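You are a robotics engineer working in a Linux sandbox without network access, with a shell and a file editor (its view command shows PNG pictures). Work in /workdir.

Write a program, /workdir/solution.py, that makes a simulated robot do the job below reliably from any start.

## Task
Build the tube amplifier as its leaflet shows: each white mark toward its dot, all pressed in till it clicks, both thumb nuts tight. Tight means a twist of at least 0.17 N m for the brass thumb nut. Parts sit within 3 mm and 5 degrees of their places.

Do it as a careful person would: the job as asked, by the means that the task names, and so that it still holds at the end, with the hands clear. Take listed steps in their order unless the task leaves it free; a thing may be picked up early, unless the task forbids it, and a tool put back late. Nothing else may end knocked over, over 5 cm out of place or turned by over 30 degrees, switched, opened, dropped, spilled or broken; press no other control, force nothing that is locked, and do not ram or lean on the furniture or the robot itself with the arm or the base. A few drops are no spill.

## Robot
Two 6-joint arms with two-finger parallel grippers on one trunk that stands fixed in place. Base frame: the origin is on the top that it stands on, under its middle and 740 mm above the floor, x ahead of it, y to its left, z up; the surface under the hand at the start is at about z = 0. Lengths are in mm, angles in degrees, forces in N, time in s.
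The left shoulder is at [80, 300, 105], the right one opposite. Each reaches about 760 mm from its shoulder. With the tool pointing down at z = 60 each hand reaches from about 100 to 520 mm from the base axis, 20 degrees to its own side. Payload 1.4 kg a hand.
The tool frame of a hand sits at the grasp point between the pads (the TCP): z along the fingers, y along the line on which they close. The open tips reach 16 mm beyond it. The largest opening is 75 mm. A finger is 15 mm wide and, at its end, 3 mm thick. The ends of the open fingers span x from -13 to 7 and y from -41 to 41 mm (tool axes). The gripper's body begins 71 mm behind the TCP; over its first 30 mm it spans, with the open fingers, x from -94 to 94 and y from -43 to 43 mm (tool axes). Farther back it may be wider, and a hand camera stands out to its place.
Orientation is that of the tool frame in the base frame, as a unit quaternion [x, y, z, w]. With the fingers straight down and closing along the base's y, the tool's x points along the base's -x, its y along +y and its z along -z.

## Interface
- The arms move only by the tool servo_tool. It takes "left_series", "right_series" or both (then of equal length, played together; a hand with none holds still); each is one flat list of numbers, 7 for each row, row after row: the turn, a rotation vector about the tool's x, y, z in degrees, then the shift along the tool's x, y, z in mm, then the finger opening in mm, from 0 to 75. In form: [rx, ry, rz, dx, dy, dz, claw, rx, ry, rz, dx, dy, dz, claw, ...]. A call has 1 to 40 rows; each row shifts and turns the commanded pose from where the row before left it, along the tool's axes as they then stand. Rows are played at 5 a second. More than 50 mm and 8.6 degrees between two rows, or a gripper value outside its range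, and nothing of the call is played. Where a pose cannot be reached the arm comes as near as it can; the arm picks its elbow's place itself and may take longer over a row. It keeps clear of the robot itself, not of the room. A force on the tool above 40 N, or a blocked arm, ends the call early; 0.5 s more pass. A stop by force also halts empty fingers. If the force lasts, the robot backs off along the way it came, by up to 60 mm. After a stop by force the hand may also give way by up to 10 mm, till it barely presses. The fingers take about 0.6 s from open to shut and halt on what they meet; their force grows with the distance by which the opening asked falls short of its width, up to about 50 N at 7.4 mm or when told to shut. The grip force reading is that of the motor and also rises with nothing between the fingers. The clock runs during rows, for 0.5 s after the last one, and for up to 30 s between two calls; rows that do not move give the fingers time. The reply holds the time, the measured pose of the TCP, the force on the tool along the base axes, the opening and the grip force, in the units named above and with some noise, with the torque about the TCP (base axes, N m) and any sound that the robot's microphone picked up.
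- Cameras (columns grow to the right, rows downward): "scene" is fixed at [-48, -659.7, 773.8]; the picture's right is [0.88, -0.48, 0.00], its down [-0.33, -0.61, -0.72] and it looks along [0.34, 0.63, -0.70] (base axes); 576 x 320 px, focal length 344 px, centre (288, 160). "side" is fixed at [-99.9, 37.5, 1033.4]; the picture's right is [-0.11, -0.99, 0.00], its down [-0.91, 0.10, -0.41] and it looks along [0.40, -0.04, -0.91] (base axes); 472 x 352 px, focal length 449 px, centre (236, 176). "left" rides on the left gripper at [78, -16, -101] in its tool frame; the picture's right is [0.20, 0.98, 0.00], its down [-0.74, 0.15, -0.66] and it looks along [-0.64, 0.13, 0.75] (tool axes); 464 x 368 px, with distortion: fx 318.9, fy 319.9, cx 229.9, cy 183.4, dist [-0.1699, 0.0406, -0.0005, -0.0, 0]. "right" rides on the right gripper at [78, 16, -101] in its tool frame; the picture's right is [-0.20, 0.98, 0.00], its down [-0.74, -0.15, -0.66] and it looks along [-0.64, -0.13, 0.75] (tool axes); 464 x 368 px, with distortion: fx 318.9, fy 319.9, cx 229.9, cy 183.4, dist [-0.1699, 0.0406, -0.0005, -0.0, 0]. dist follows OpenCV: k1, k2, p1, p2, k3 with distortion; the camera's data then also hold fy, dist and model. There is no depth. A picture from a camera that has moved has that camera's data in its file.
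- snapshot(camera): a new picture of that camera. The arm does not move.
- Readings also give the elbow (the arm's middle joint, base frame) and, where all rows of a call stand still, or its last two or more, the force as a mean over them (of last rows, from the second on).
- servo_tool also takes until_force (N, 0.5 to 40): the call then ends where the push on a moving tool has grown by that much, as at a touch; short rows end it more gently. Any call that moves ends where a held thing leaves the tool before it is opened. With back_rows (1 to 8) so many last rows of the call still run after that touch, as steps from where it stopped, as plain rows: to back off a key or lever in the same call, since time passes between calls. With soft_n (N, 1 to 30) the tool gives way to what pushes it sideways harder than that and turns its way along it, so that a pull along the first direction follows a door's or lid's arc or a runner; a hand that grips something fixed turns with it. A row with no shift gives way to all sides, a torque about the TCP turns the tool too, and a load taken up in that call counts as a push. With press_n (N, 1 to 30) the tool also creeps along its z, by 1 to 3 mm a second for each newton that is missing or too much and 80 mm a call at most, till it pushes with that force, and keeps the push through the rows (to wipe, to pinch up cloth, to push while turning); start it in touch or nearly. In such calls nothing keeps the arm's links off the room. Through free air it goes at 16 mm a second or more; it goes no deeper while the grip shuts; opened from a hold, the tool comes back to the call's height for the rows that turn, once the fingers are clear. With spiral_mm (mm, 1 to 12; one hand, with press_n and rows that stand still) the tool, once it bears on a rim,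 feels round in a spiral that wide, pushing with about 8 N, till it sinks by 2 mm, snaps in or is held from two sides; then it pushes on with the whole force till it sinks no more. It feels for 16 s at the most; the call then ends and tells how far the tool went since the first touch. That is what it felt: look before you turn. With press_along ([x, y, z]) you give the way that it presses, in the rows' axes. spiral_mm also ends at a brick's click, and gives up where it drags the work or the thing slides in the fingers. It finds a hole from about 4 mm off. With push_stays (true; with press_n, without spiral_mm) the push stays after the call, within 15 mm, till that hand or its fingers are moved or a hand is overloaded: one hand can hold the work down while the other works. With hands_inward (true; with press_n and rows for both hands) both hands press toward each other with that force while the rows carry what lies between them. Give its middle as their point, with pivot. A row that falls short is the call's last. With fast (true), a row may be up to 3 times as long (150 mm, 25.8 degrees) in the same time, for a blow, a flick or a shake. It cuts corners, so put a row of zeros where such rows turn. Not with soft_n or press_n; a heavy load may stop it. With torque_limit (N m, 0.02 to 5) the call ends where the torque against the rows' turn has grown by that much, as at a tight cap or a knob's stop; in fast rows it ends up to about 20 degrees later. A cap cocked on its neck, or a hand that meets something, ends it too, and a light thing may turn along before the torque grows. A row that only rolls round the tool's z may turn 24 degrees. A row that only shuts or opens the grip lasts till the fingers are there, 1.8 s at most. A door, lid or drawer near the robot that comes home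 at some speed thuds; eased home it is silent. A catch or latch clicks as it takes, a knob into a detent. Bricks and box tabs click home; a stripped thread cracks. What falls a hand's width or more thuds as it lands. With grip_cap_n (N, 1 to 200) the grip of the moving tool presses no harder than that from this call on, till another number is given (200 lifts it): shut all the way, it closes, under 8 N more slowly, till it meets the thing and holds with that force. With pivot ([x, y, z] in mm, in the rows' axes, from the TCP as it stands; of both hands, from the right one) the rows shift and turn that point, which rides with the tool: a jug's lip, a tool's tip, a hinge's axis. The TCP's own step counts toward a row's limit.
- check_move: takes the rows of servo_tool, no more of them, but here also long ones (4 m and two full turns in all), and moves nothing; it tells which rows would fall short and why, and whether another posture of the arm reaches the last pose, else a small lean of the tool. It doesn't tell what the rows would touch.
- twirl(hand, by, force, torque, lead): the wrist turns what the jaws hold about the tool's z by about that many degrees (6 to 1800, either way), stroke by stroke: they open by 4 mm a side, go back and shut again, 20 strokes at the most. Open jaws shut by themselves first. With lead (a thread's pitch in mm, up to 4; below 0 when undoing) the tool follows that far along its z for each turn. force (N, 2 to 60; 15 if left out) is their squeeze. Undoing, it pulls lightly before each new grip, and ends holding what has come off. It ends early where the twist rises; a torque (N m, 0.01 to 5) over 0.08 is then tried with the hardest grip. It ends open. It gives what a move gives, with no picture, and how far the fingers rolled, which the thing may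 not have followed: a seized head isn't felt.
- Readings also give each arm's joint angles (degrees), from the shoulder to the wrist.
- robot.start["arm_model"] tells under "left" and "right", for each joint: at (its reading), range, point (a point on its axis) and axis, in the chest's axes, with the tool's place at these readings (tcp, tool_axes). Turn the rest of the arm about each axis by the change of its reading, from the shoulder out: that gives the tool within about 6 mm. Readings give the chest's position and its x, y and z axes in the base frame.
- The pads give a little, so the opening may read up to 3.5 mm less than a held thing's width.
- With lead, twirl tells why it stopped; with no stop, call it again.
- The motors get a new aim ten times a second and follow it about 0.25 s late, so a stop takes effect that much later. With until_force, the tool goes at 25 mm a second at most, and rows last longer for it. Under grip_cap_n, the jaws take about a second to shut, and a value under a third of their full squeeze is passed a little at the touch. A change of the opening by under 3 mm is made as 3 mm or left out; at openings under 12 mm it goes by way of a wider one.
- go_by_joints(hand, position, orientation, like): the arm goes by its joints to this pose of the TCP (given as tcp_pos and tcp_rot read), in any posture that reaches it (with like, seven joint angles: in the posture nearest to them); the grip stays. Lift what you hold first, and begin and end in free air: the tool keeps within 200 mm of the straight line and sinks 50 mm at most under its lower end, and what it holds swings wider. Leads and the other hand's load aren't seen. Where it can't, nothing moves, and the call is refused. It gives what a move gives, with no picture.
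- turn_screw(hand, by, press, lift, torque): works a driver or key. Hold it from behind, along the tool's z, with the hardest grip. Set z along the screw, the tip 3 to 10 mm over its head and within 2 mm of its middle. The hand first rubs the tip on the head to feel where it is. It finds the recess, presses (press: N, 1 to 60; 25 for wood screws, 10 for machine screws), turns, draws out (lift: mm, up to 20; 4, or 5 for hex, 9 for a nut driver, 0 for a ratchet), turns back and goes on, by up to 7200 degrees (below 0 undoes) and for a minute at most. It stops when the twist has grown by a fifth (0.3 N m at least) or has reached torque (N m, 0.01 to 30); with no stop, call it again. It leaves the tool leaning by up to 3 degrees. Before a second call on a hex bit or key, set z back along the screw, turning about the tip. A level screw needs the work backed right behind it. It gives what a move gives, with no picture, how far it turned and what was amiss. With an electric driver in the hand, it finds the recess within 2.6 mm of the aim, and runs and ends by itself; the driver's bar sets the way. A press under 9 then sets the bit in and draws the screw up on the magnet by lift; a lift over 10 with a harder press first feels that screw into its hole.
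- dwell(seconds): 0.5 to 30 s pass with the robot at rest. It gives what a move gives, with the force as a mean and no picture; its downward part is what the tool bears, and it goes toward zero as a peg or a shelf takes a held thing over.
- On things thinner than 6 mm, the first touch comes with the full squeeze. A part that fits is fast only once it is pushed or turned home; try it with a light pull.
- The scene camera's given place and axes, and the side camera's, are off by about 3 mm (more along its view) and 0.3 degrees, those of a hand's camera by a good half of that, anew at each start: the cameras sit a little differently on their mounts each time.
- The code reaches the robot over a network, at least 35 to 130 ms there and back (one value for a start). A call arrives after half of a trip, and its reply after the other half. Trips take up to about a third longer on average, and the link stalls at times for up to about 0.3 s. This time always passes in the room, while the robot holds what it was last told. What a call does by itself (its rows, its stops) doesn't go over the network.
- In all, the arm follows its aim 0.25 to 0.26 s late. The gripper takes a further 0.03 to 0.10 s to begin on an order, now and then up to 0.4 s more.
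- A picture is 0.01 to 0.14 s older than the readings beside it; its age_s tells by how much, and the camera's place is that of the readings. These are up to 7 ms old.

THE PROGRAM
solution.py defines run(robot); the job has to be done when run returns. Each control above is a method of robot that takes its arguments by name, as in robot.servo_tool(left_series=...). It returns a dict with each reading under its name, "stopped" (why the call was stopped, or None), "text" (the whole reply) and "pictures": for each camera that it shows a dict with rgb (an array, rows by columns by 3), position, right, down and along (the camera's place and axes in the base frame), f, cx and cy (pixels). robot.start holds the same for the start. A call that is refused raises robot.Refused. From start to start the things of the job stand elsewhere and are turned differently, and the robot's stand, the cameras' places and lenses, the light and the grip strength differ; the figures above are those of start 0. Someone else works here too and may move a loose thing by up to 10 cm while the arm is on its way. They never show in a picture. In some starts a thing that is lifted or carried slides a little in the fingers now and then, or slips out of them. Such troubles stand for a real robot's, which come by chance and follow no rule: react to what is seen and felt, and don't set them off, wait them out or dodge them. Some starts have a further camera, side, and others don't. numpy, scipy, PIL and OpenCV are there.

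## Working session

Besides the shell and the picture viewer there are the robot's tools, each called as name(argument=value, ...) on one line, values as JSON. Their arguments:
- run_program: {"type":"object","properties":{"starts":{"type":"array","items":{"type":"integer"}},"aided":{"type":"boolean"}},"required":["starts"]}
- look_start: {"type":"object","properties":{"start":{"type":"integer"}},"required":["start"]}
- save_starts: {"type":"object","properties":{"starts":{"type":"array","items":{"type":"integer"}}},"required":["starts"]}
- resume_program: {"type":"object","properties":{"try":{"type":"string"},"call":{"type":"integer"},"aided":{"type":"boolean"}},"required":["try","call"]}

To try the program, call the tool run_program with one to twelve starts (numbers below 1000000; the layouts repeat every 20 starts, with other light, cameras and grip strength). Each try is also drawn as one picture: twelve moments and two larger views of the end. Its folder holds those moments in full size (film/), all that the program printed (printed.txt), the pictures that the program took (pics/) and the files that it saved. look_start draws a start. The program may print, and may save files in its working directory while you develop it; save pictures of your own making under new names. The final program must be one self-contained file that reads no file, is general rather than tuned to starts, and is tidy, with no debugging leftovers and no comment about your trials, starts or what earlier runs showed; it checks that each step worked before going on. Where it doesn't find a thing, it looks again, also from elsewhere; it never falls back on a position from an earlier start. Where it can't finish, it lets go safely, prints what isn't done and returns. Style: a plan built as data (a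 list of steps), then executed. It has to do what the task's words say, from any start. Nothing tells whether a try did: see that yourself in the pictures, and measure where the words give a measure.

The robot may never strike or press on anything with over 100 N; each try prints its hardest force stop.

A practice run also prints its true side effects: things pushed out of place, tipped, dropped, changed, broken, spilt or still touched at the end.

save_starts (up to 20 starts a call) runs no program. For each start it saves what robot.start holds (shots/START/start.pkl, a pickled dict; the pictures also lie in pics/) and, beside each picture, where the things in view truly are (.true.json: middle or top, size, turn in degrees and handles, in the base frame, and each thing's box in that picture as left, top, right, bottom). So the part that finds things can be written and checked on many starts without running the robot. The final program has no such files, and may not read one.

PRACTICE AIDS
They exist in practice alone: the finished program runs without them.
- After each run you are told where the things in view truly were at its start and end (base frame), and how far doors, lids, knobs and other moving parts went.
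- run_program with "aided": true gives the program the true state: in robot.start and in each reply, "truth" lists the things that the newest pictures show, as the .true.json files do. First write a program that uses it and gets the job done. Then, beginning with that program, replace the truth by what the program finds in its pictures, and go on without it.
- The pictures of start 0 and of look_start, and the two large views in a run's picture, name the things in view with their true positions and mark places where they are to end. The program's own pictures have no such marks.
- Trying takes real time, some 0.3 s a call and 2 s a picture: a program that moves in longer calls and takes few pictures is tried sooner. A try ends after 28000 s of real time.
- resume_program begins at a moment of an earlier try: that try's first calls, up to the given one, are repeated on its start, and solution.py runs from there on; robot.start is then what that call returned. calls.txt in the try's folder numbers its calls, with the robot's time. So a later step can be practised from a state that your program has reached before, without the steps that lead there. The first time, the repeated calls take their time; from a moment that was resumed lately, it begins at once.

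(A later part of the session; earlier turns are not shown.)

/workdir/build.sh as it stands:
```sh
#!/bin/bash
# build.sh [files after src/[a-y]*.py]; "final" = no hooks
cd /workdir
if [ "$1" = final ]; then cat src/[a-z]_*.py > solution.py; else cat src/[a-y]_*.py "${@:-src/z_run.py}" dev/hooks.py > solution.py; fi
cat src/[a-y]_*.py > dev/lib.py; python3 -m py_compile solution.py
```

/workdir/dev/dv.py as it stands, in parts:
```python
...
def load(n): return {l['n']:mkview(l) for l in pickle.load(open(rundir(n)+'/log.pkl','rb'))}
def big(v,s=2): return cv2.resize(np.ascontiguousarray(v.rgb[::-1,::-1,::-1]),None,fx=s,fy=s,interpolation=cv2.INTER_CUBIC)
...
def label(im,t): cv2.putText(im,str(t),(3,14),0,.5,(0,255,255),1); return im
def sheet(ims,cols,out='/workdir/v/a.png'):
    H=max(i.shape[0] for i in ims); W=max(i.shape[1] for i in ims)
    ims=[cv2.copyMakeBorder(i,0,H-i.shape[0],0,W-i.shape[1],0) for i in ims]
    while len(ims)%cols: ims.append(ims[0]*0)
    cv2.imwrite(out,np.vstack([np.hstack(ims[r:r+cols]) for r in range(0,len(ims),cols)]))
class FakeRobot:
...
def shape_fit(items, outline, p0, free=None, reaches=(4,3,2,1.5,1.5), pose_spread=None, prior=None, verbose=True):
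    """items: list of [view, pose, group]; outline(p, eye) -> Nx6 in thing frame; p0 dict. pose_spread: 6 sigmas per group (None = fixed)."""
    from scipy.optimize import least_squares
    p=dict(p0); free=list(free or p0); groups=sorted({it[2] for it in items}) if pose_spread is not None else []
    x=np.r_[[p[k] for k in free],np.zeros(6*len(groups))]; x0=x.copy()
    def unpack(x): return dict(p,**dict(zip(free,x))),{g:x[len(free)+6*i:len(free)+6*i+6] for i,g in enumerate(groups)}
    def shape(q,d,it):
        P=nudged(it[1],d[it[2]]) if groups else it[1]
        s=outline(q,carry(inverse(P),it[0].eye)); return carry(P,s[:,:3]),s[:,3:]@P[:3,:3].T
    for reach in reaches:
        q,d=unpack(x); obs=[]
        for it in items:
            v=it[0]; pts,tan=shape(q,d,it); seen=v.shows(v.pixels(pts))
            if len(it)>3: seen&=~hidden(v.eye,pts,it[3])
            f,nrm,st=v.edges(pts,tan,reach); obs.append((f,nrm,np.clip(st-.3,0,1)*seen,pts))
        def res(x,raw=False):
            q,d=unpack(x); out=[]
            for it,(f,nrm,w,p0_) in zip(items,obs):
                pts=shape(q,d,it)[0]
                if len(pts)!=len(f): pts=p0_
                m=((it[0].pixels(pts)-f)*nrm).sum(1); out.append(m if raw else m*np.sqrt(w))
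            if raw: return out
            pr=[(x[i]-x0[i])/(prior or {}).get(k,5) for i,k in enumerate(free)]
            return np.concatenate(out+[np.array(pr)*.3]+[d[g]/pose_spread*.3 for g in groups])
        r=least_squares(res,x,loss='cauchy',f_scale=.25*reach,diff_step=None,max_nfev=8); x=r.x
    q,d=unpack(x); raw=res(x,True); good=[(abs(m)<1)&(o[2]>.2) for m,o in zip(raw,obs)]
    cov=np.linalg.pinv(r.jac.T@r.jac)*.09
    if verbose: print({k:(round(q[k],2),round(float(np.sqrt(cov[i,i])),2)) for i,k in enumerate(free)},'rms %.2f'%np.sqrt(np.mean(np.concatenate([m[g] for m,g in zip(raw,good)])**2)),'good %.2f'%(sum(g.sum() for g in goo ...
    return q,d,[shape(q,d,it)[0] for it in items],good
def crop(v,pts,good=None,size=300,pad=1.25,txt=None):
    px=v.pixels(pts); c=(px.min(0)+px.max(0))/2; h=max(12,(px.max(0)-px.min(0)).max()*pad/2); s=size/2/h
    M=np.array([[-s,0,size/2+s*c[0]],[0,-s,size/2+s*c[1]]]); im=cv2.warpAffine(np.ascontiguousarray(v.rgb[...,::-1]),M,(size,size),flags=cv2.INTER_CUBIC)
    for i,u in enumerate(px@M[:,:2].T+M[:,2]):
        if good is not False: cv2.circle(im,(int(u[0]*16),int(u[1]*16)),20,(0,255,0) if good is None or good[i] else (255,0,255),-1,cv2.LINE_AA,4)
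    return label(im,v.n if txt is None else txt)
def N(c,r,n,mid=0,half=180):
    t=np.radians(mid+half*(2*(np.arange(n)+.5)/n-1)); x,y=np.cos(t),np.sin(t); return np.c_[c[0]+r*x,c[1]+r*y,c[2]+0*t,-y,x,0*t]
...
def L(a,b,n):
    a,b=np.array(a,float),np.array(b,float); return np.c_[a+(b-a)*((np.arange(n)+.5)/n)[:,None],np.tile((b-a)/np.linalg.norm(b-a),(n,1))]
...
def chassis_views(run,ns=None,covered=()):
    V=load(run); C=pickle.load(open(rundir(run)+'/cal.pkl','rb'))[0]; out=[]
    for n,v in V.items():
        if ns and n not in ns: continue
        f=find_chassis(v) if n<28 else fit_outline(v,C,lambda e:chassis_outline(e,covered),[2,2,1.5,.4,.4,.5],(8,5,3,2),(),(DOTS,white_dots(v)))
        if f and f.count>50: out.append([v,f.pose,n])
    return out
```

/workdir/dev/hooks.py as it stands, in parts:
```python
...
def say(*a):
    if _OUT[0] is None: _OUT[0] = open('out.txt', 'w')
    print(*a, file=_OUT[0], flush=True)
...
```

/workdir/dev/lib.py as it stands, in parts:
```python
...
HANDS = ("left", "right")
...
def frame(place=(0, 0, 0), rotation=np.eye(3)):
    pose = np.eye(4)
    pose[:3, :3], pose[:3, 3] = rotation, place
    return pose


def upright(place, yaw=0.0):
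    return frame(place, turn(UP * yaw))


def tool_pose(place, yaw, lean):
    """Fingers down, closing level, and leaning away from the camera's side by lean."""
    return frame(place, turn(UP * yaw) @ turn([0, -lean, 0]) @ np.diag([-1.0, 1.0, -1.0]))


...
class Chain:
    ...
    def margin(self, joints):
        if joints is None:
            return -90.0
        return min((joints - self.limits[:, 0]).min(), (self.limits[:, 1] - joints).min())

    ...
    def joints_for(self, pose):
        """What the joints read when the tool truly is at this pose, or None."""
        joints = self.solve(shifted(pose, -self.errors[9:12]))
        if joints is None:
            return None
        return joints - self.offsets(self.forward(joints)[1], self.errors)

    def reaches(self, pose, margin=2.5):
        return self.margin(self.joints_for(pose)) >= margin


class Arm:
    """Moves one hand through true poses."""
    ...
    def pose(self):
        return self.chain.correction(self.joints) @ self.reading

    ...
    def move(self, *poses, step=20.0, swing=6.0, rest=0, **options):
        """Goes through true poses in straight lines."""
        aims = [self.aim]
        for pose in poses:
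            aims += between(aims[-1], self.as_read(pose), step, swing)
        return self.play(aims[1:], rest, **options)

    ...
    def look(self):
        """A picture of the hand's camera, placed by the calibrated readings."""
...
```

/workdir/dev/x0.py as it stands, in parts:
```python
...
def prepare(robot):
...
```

View /workdir/v/a.png

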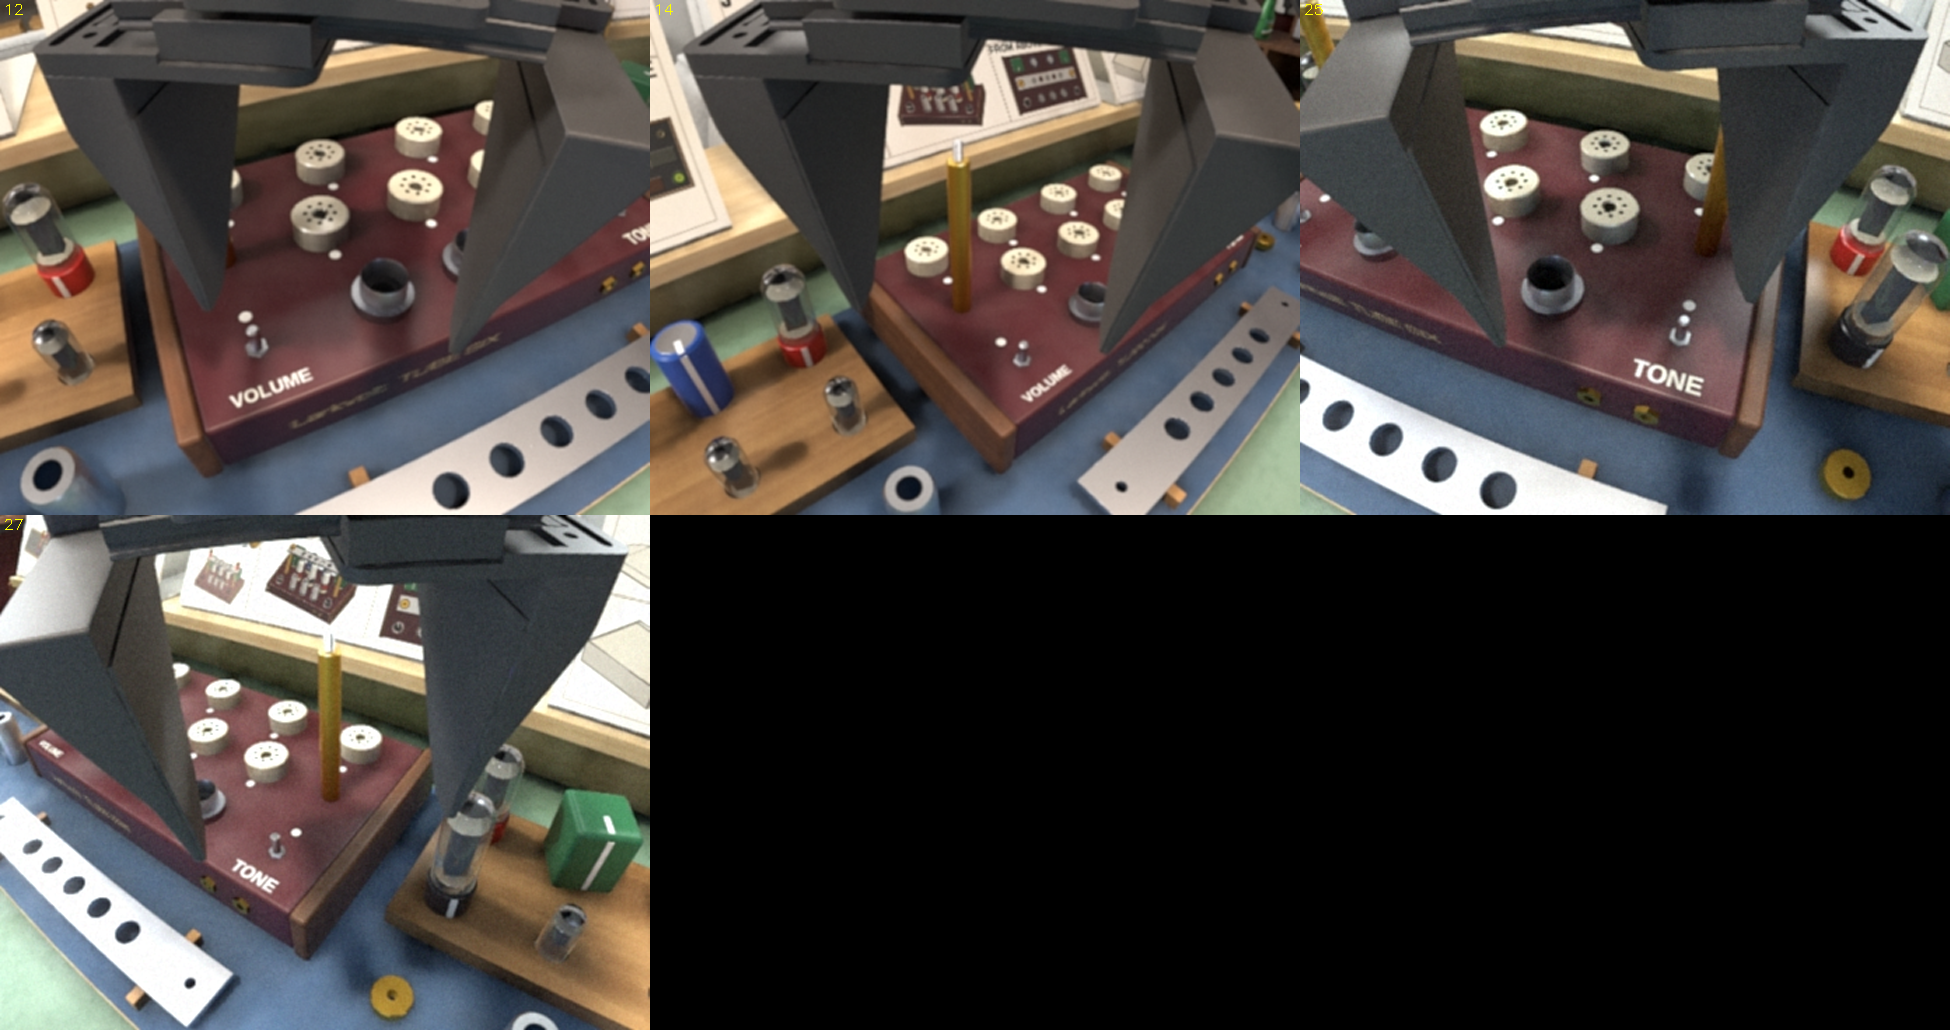

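```bash
cd /workdir/dev; sed -i 's/print({k:(round(q\[k\],2),/print({k:(round(float(q[k]),2),/' dv.py; cat > m2.py <<'EOF'
from dv import *
I=chassis_views(6,[12,14,25,27])+chassis_views(7,[12,14,25,27])
for it in I: it[1]=it[1]@upright([203-357,0,26-61]); it[2]=0
def bar(p,e):
    o=[N((0,k*p['s'],0),p['R'],12) for k in range(-2,3)]
    for s in(1,-1): o+=[N((0,s*p['y'],0),p['r'],8),L((s*p['w'],-135,0),(s*p['w'],135,0),24),L((-16,s*p['l'],0),(16,s*p['l'],0),6)]
    return np.vstack(o)
q,d,P,G=shape_fit(I,bar,dict(s=30,R=9,y=125,r=3.5,w=20,l=142),reaches=(6,5,3,2,1.5),pose_spread=np.array([3,3,2,1,1,1]))
print(d); sheet([crop(it[0],p,g,700,1.05) for it,p,g in list(zip(I,P,G))[1:4:2]],2)
R=FakeRobot(8); A={h:Arm(R,h) for h in HANDS}
for gy in(0,60,75,100):
  for h,s in(('left',1),('right',-1)):
    for name,x,z in(('pick',203,26+8),('post',357,200),('post',372,200)):
        print(gy,h,name,x,[(l,int(A[h].chain.margin(A[h].chain.joints_for(tool_pose([x,-30+s*gy,z],-s*90,l))))) for l in(10,20,25,30,35,40)])
EOF
python3 m2.py
```

```text
{'s': (32.55, 0.02), 'R': (8.38, 0.02), 'y': (124.98, 0.11), 'r': (3.01, 0.08), 'w': (20.1, 0.03), 'l': (142.46, 0.09)} rms 0.32 good 0.74
{0: array([ 0.76,  0.25,  1.52,  0.12, -0.89, -0.07])}
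0 left pick 203 [(10, 37), (20, 49), (25, 56), (30, 54), (35, 49), (40, 44)]
0 left post 357 [(10, -90), (20, -90), (25, 0), (30, 9), (35, 17), (40, 24)]
0 left post 372 [(10, -90), (20, -90), (25, -5), (30, 6), (35, 14), (40, 22)]
0 right pick 203 [(10, 40), (20, 50), (25, 48), (30, 43), (35, 39), (40, 34)]
0 right post 357 [(10, -15), (20, 0), (25, 6), (30, 11), (35, 17), (40, 22)]
0 right post 372 [(10, -90), (20, -2), (25, 3), (30, 9), (35, 15), (40, 20)]
60 left pick 203 [(10, 40), (20, 50), (25, 48), (30, 43), (35, 39), (40, 34)]
60 left post 357 [(10, -15), (20, 0), (25, 6), (30, 11), (35, 17), (40, 22)]
60 left post 372 [(10, -90), (20, -2), (25, 3), (30, 9), (35, 15), (40, 20)]
60 right pick 203 [(10, 41), (20, 42), (25, 38), (30, 35), (35, 31), (40, 27)]
60 right post 357 [(10, -5), (20, 2), (25, 6), (30, 10), (35, 13), (40, 17)]
60 right post 372 [(10, -8), (20, 0), (25, 4), (30, 8), (35, 12), (40, 16)]
75 left pick 203 [(10, 40), (20, 50), (25, 45), (30, 41), (35, 37), (40, 32)]
75 left post 357 [(10, -11), (20, 1), (25, 6), (30, 11), (35, 16), (40, 21)]
75 left post 372 [(10, -16), (20, -1), (25, 4), (30, 9), (35, 14), (40, 19)]
75 right pick 203 [(10, 40), (20, 40), (25, 37), (30, 33), (35, 30), (40, 26)]
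75 right post 357 [(10, -5), (20, 2), (25, 5), (30, 9), (35, 12), (40, 15)]
75 right post 372 [(10, -7), (20, 0), (25, 4), (30, 7), (35, 11), (40, 14)]
100 left pick 203 [(10, 41), (20, 45), (25, 41), (30, 37), (35, 33), (40, 29)]
100 left post 357 [(10, -7), (20, 2), (25, 6), (30, 10), (35, 15), (40, 19)]
100 left post 372 [(10, -10), (20, 0), (25, 4), (30, 9), (35, 13), (40, 18)]
100 right pick 203 [(10, 40), (20, 37), (25, 34), (30, 31), (35, 28), (40, 25)]
100 right post 357 [(10, -4), (20, 1), (25, 4), (30, 7), (35, 10), (40, 12)]
100 right post 372 [(10, -5), (20, 0), (25, 3), (30, 6), (35, 8), (40, 11)]
```

View /workdir/v/a.png

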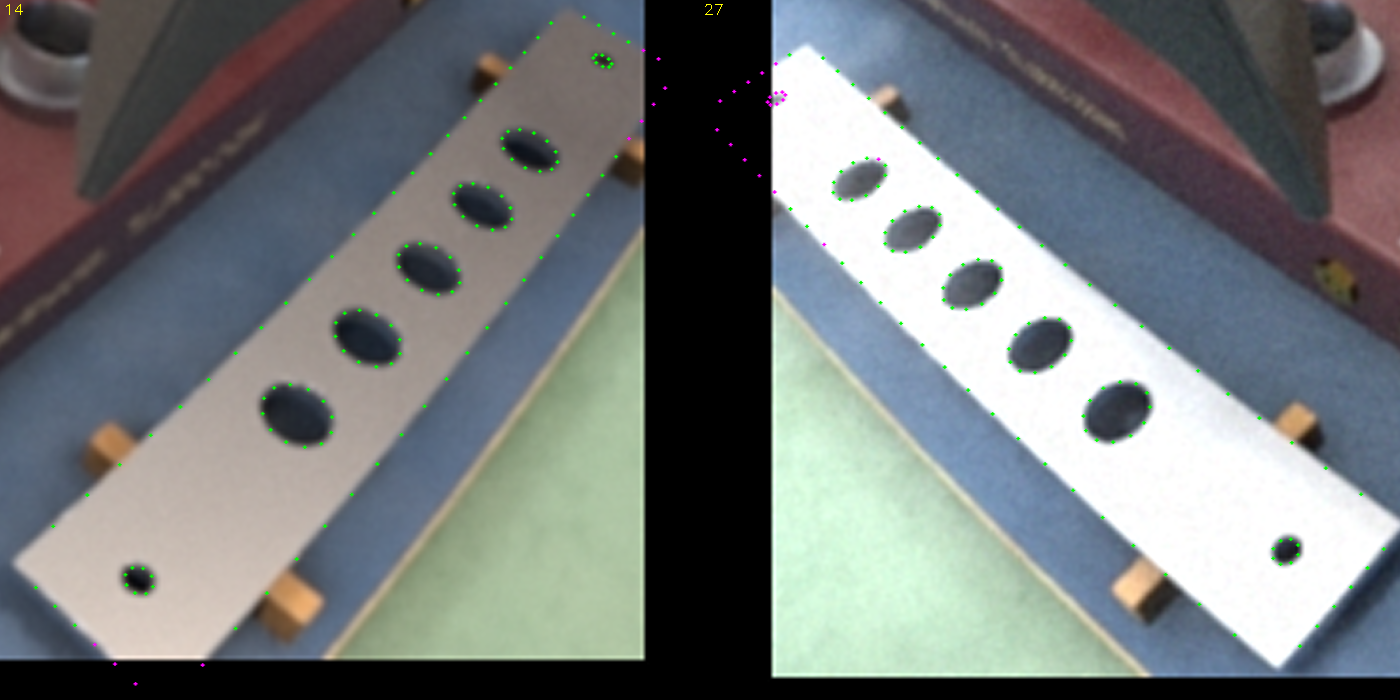

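```bash
cd /workdir/dev; cat > m3.py <<'EOF'
from dv import *
R=FakeRobot(8); A={h:Arm(R,h) for h in HANDS}
print(A['right'].chain.limits.tolist())
for h,y in(('right',-155),('right',95),('left',95)):
  for x in (357,372):
    for lean in(20,25,30,35,40,45,50):
        ok=[w for w in range(-150,151,5) if all(A[h].chain.reaches(upright([x,y,z],w)@tool_pose([0,0,0],0,lean)@frame([-2,0,-9]),4) for z in(184,205))]
        print(h,x,y,lean,ok and (ok[0],ok[-1],len(ok)*5))
EOF
python3 m3.py; cat ../runs/007_start8/calls.txt | sed -n '99,103p' | cut -c1-200
```

```text
[[-148.0, 173.0], [-88.0, 118.0], [2.0, 175.0], [-88.0, 88.0], [2.0, 178.0], [-118.0, 118.0]]
right 357 -155 20 (-15, 70, 90)
right 357 -155 25 (-25, 80, 110)
right 357 -155 30 (-30, 85, 120)
right 357 -155 35 (-35, 85, 125)
right 357 -155 40 (-35, 90, 130)
right 357 -155 45 (-40, 90, 135)
right 357 -155 50 (-40, 90, 135)
right 372 -155 20 (-15, 65, 85)
right 372 -155 25 (-25, 75, 105)
right 372 -155 30 (-30, 80, 115)
right 372 -155 35 (-35, 85, 125)
right 372 -155 40 (-40, 90, 135)
right 372 -155 45 (-40, 90, 135)
right 372 -155 50 (-40, 90, 135)
right 357 95 20 []
right 357 95 25 []
right 357 95 30 []
right 357 95 35 (20, 85, 70)
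right 357 95 40 (10, 100, 95)
right 357 95 45 (0, 105, 110)
right 357 95 50 (-5, 110, 120)
right 372 95 20 []
right 372 95 25 []
right 372 95 30 []
right 372 95 35 (25, 80, 60)
right 372 95 40 (10, 95, 90)
right 372 95 45 (0, 100, 105)
right 372 95 50 (-5, 105, 115)
left 357 95 20 (-70, 0, 75)
left 357 95 25 (-85, 15, 105)
left 357 95 30 (-90, 20, 115)
left 357 95 35 (-95, 25, 125)
left 357 95 40 (-95, 30, 130)
left 357 95 45 (-100, 30, 135)
left 357 95 50 (-100, 30, 135)
left 372 95 20 (-65, 0, 70)
left 372 95 25 (-80, 15, 100)
left 372 95 30 (-90, 20, 115)
left 372 95 35 (-90, 25, 120)
left 372 95 40 (-95, 30, 130)
left 372 95 45 (-95, 30, 130)
left 372 95 50 (-100, 30, 135)
99 132.5 s servo_tool
100 132.6 s snapshot
101 139.2 s servo_tool
102 139.3 s snapshot
103 139.3 s snapshot
```

```bash
cd /workdir/dev; cat > m4.py <<'EOF'
from dv import *
V=load(7)
def cut(n,x0=165,y0=125,w=130,h=200,s=3):
    return label(cv2.resize(np.ascontiguousarray(V[n].rgb[::-1,::-1,::-1][y0:y0+h,x0:x0+w]),None,fx=s,fy=s,interpolation=cv2.INTER_CUBIC),n)
sheet([cut(n) for n in(117,122,154,159,167)]+[cut(n,175,150,98,130,4) for n in(190,195,206,227,232)]+[cut(n,175,150,98,130,4) for n in(237,260,265,268,273)],5)
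EOF
python3 m4.py
```

```text
(no output)
```

View /workdir/v/a.png

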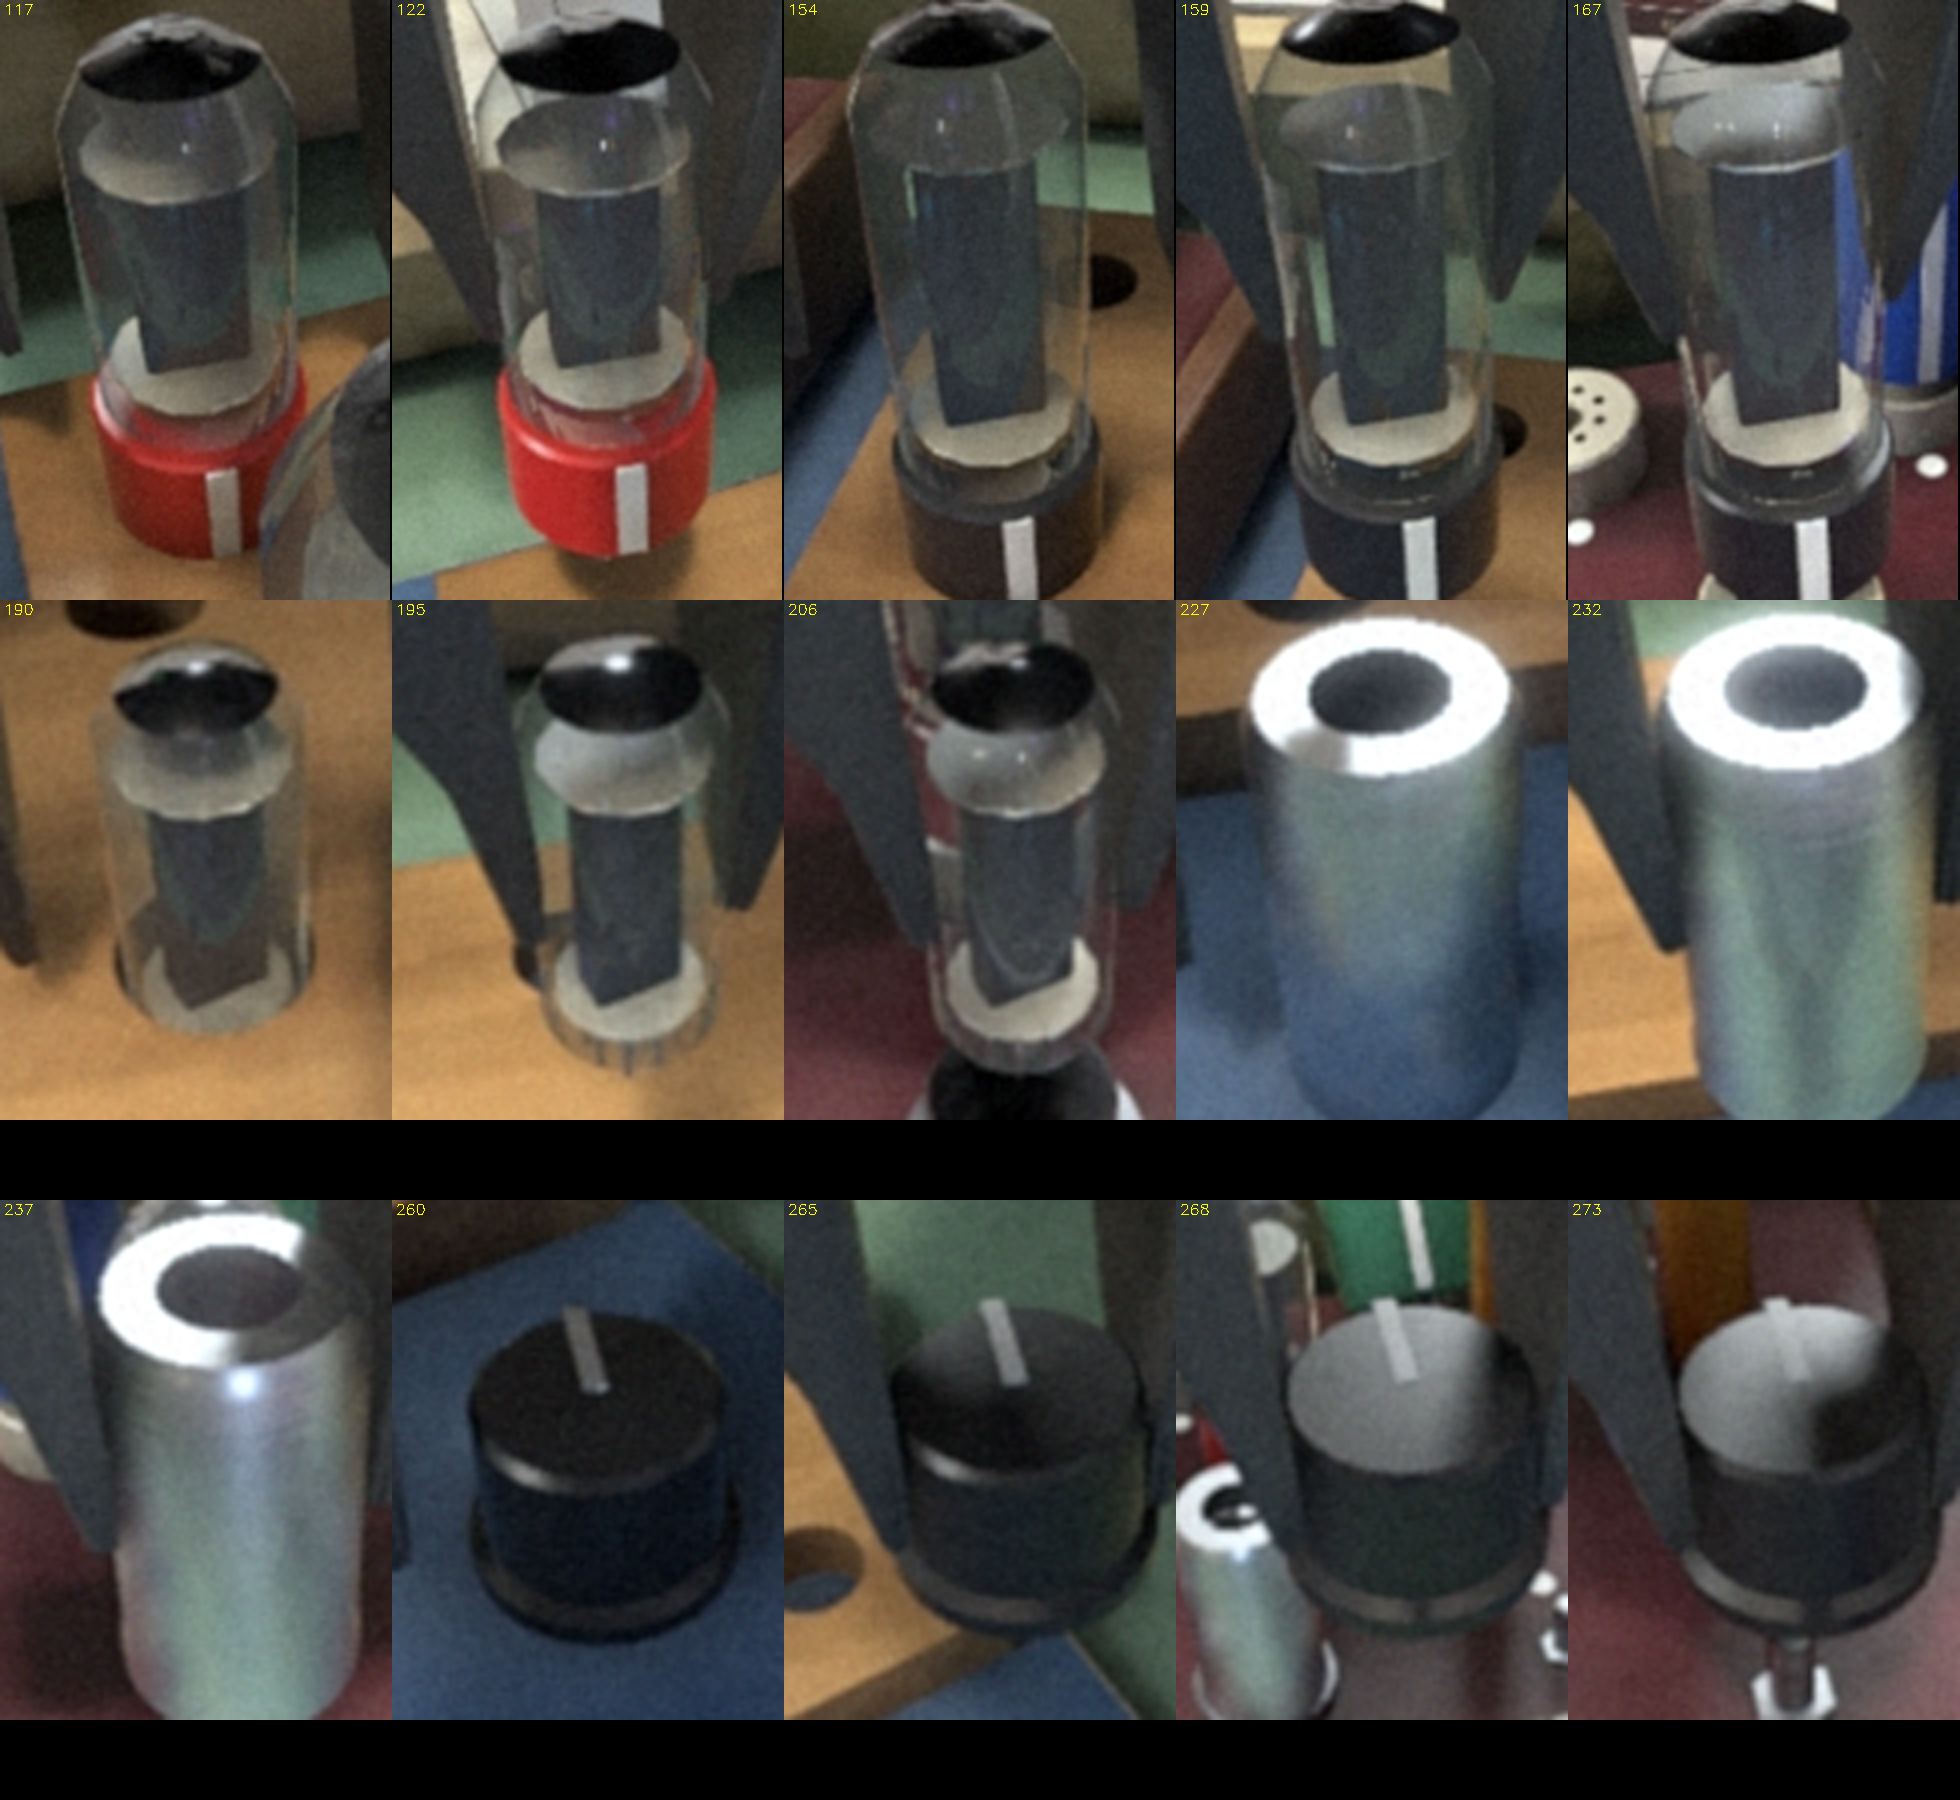

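```bash
cd /workdir; cat > dev/x3.py <<'EOF'
def run(robot):
    arms, C = prepare(robot); say(list(robot.start.keys()))
    for a in arms.values():
        s = a.side
        for p, lean in (((190, s * 300 - 30, 190), 0), ((330, s * 300 - 30, 190), 12)):
            a.move(tool_pose(p, 0, lean), rest=1); a.look()
    say(list(a.reply.keys()))
    a = arms['right']
    for (x, y), z, yaws in (((420, -300), 150, (-35, 0, 35)), ((420, -400), 130, (-45, 0, 40)), ((345, -300), 145, (-60, 50)), ((265, -370), 85, (-60, 0, 60)), ((235, -258), 85, (-60, 0, 45))):
        for w in yaws:
            a.move(tool_pose([a.pose[0, 3], a.pose[1, 3], max(z, 150)], w, 14) if z < 100 and a.pose[2, 3] > 100 and False else tool_pose([x - 8, y, z], w, 14), rest=1); v = a.look(); say(v.n, x, y, w, a.reply['stopped'])
        if x == 345: a.move(tool_pose([265, -370, 150], 0, 14))
    a.move(tool_pose([240, -280, 200], 0, 14))
    a = arms['left']
    for (x, y), z, yaws in (((420, 310), 130, (-40, 0, 40)), ((380, 220), 140, (-10, 45)), ((345, 240), 130, (-20, 50)), ((265, 310), 90, (-60, 0, 60)), ((265, 230), 90, (-30, 45))):
        for w in yaws:
            a.move(tool_pose([x - 8, y, z], w, 14), rest=1); v = a.look(); say(v.n, x, y, w, a.reply['stopped'])
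    a.move(tool_pose([240, 280, 200], 0, 14))
EOF
./build.sh dev/x0.py dev/x3.py
```

```text
(no output)
```

run_program(starts=[3], aided=true)

```text
start 3: the program ran to its end; ended at 136 s after 91 calls; force stops 0; side effects: none; picture: runs/008_start3/film.png
truly, at the start (base frame, mm): amplifier chassis middle [349.0, -38.0, 97.0], turned -89.0 degrees; guard bar middle [197.0, -39.0, 24.0], turned -89.0 degrees; output transformer middle [411.0, 341.0, 47.0], turned -72.0 degrees; can capacitor middle [411.0, 266.0, 49.0], turned -86.0 degrees; red-based power tube middle [412.0, 191.0, 58.0], turned -100.0 degrees; control knob middle [256.0, 339.0, 20.0], turned -114.0 degrees; output transformer middle [417.0, -340.0, 47.0], turned -67.0 degrees; can capacitor middle [418.0, -415.0, 49.0], turned -81.0 degrees; red-based power tube middle [416.0, -265.0, 58.0], turned -95.0 degrees; control knob middle [263.0, -417.0, 20.0], turned -109.0 degrees; black-based rectifier tube middle [341.0, -266.0, 64.0], turned -62.0 degrees; small tube middle [337.0, 190.0, 37.0], turned -76.0 degrees; tube shield middle [256.0, 264.0, 36.0], turned -90.0 degrees; small tube middle [336.0, 265.0, 37.0], turned -104.0 degrees; tube shield middle [262.0, -342.0, 36.0], turned -118.0 degrees; small tube middle [342.0, -341.0, 37.0], turned -71.0 degrees
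truly, at the end (base frame, mm): amplifier chassis middle [349.0, -38.0, 97.0], turned -89.0 degrees; guard bar middle [197.0, -39.0, 24.0], turned -89.0 degrees; output transformer middle [411.0, 341.0, 47.0], turned -72.0 degrees; can capacitor middle [411.0, 266.0, 49.0], turned -86.0 degrees; red-based power tube middle [412.0, 191.0, 58.0], turned -100.0 degrees; control knob middle [256.0, 339.0, 20.0], turned -114.0 degrees; output transformer middle [417.0, -340.0, 47.0], turned -67.0 degrees; can capacitor middle [418.0, -415.0, 49.0], turned -81.0 degrees; red-based power tube middle [416.0, -265.0, 58.0], turned -95.0 degrees; control knob middle [263.0, -417.0, 20.0], turned -109.0 degrees; black-based rectifier tube middle [341.0, -266.0, 64.0], turned -62.0 degrees; small tube middle [337.0, 190.0, 37.0], turned -76.0 degrees; tube shield middle [256.0, 264.0, 36.0], turned -90.0 degrees; small tube middle [336.0, 265.0, 37.0], turned -104.0 degrees; tube shield middle [262.0, -342.0, 36.0], turned -118.0 degrees; small tube middle [342.0, -341.0, 37.0], turned -71.0 degrees
```

```bash
cd /workdir/dev; tail -32 ../runs/008_start3/out.txt | cut -c1-700 | grep -v None; python3 -c "
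from dv import *
V=load(8); ns=[n for n in V if n>28]; print(ns)
sheet([label(big(V[n],.7),n) for n in ns],6)
"
```

```text
 [-0.6 -0.   0.1  0.1 -0.   0.1]
 [ 0.5  0.1 -0.3 -0.  -0.  -0. ]
 [ 0.2 -0.3  0.3  0.2 -0.1  0.1]]
['stopped', 'text', 't', 'left_tcp_pos', 'left_tcp_rot', 'left_contact_force', 'left_wrist_torque', 'left_opening', 'left_finger_force', 'left_joint angles', 'left_elbow', 'right_tcp_pos', 'right_tcp_rot', 'right_contact_force', 'right_wrist_torque', 'right_opening', 'right_finger_force', 'right_joint angles', 'right_elbow', 'chest position', 'chest axes', 'truth', 'pictures', 'arm_model']
['stopped', 'text', 't', 'left_tcp_pos', 'left_tcp_rot', 'left_contact_force', 'left_wrist_torque', 'left_opening', 'left_finger_force', 'left_joint angles', 'left_elbow', 'right_tcp_pos', 'right_tcp_rot', 'right_contact_force', 'right_wrist_torque', 'right_opening', 'right_finger_force', 'right_joint angles', 'right_elbow', "right joints allow a turn about the tool's z of", 'chest position', 'chest axes', 'truth', 'pictures']
real 118 calls 91
[30, 32, 34, 36, 38, 40, 42, 44, 46, 48, 50, 52, 55, 57, 59, 61, 63, 65, 68, 70, 72, 74, 76, 78, 80, 82, 84, 86, 88, 90]
```

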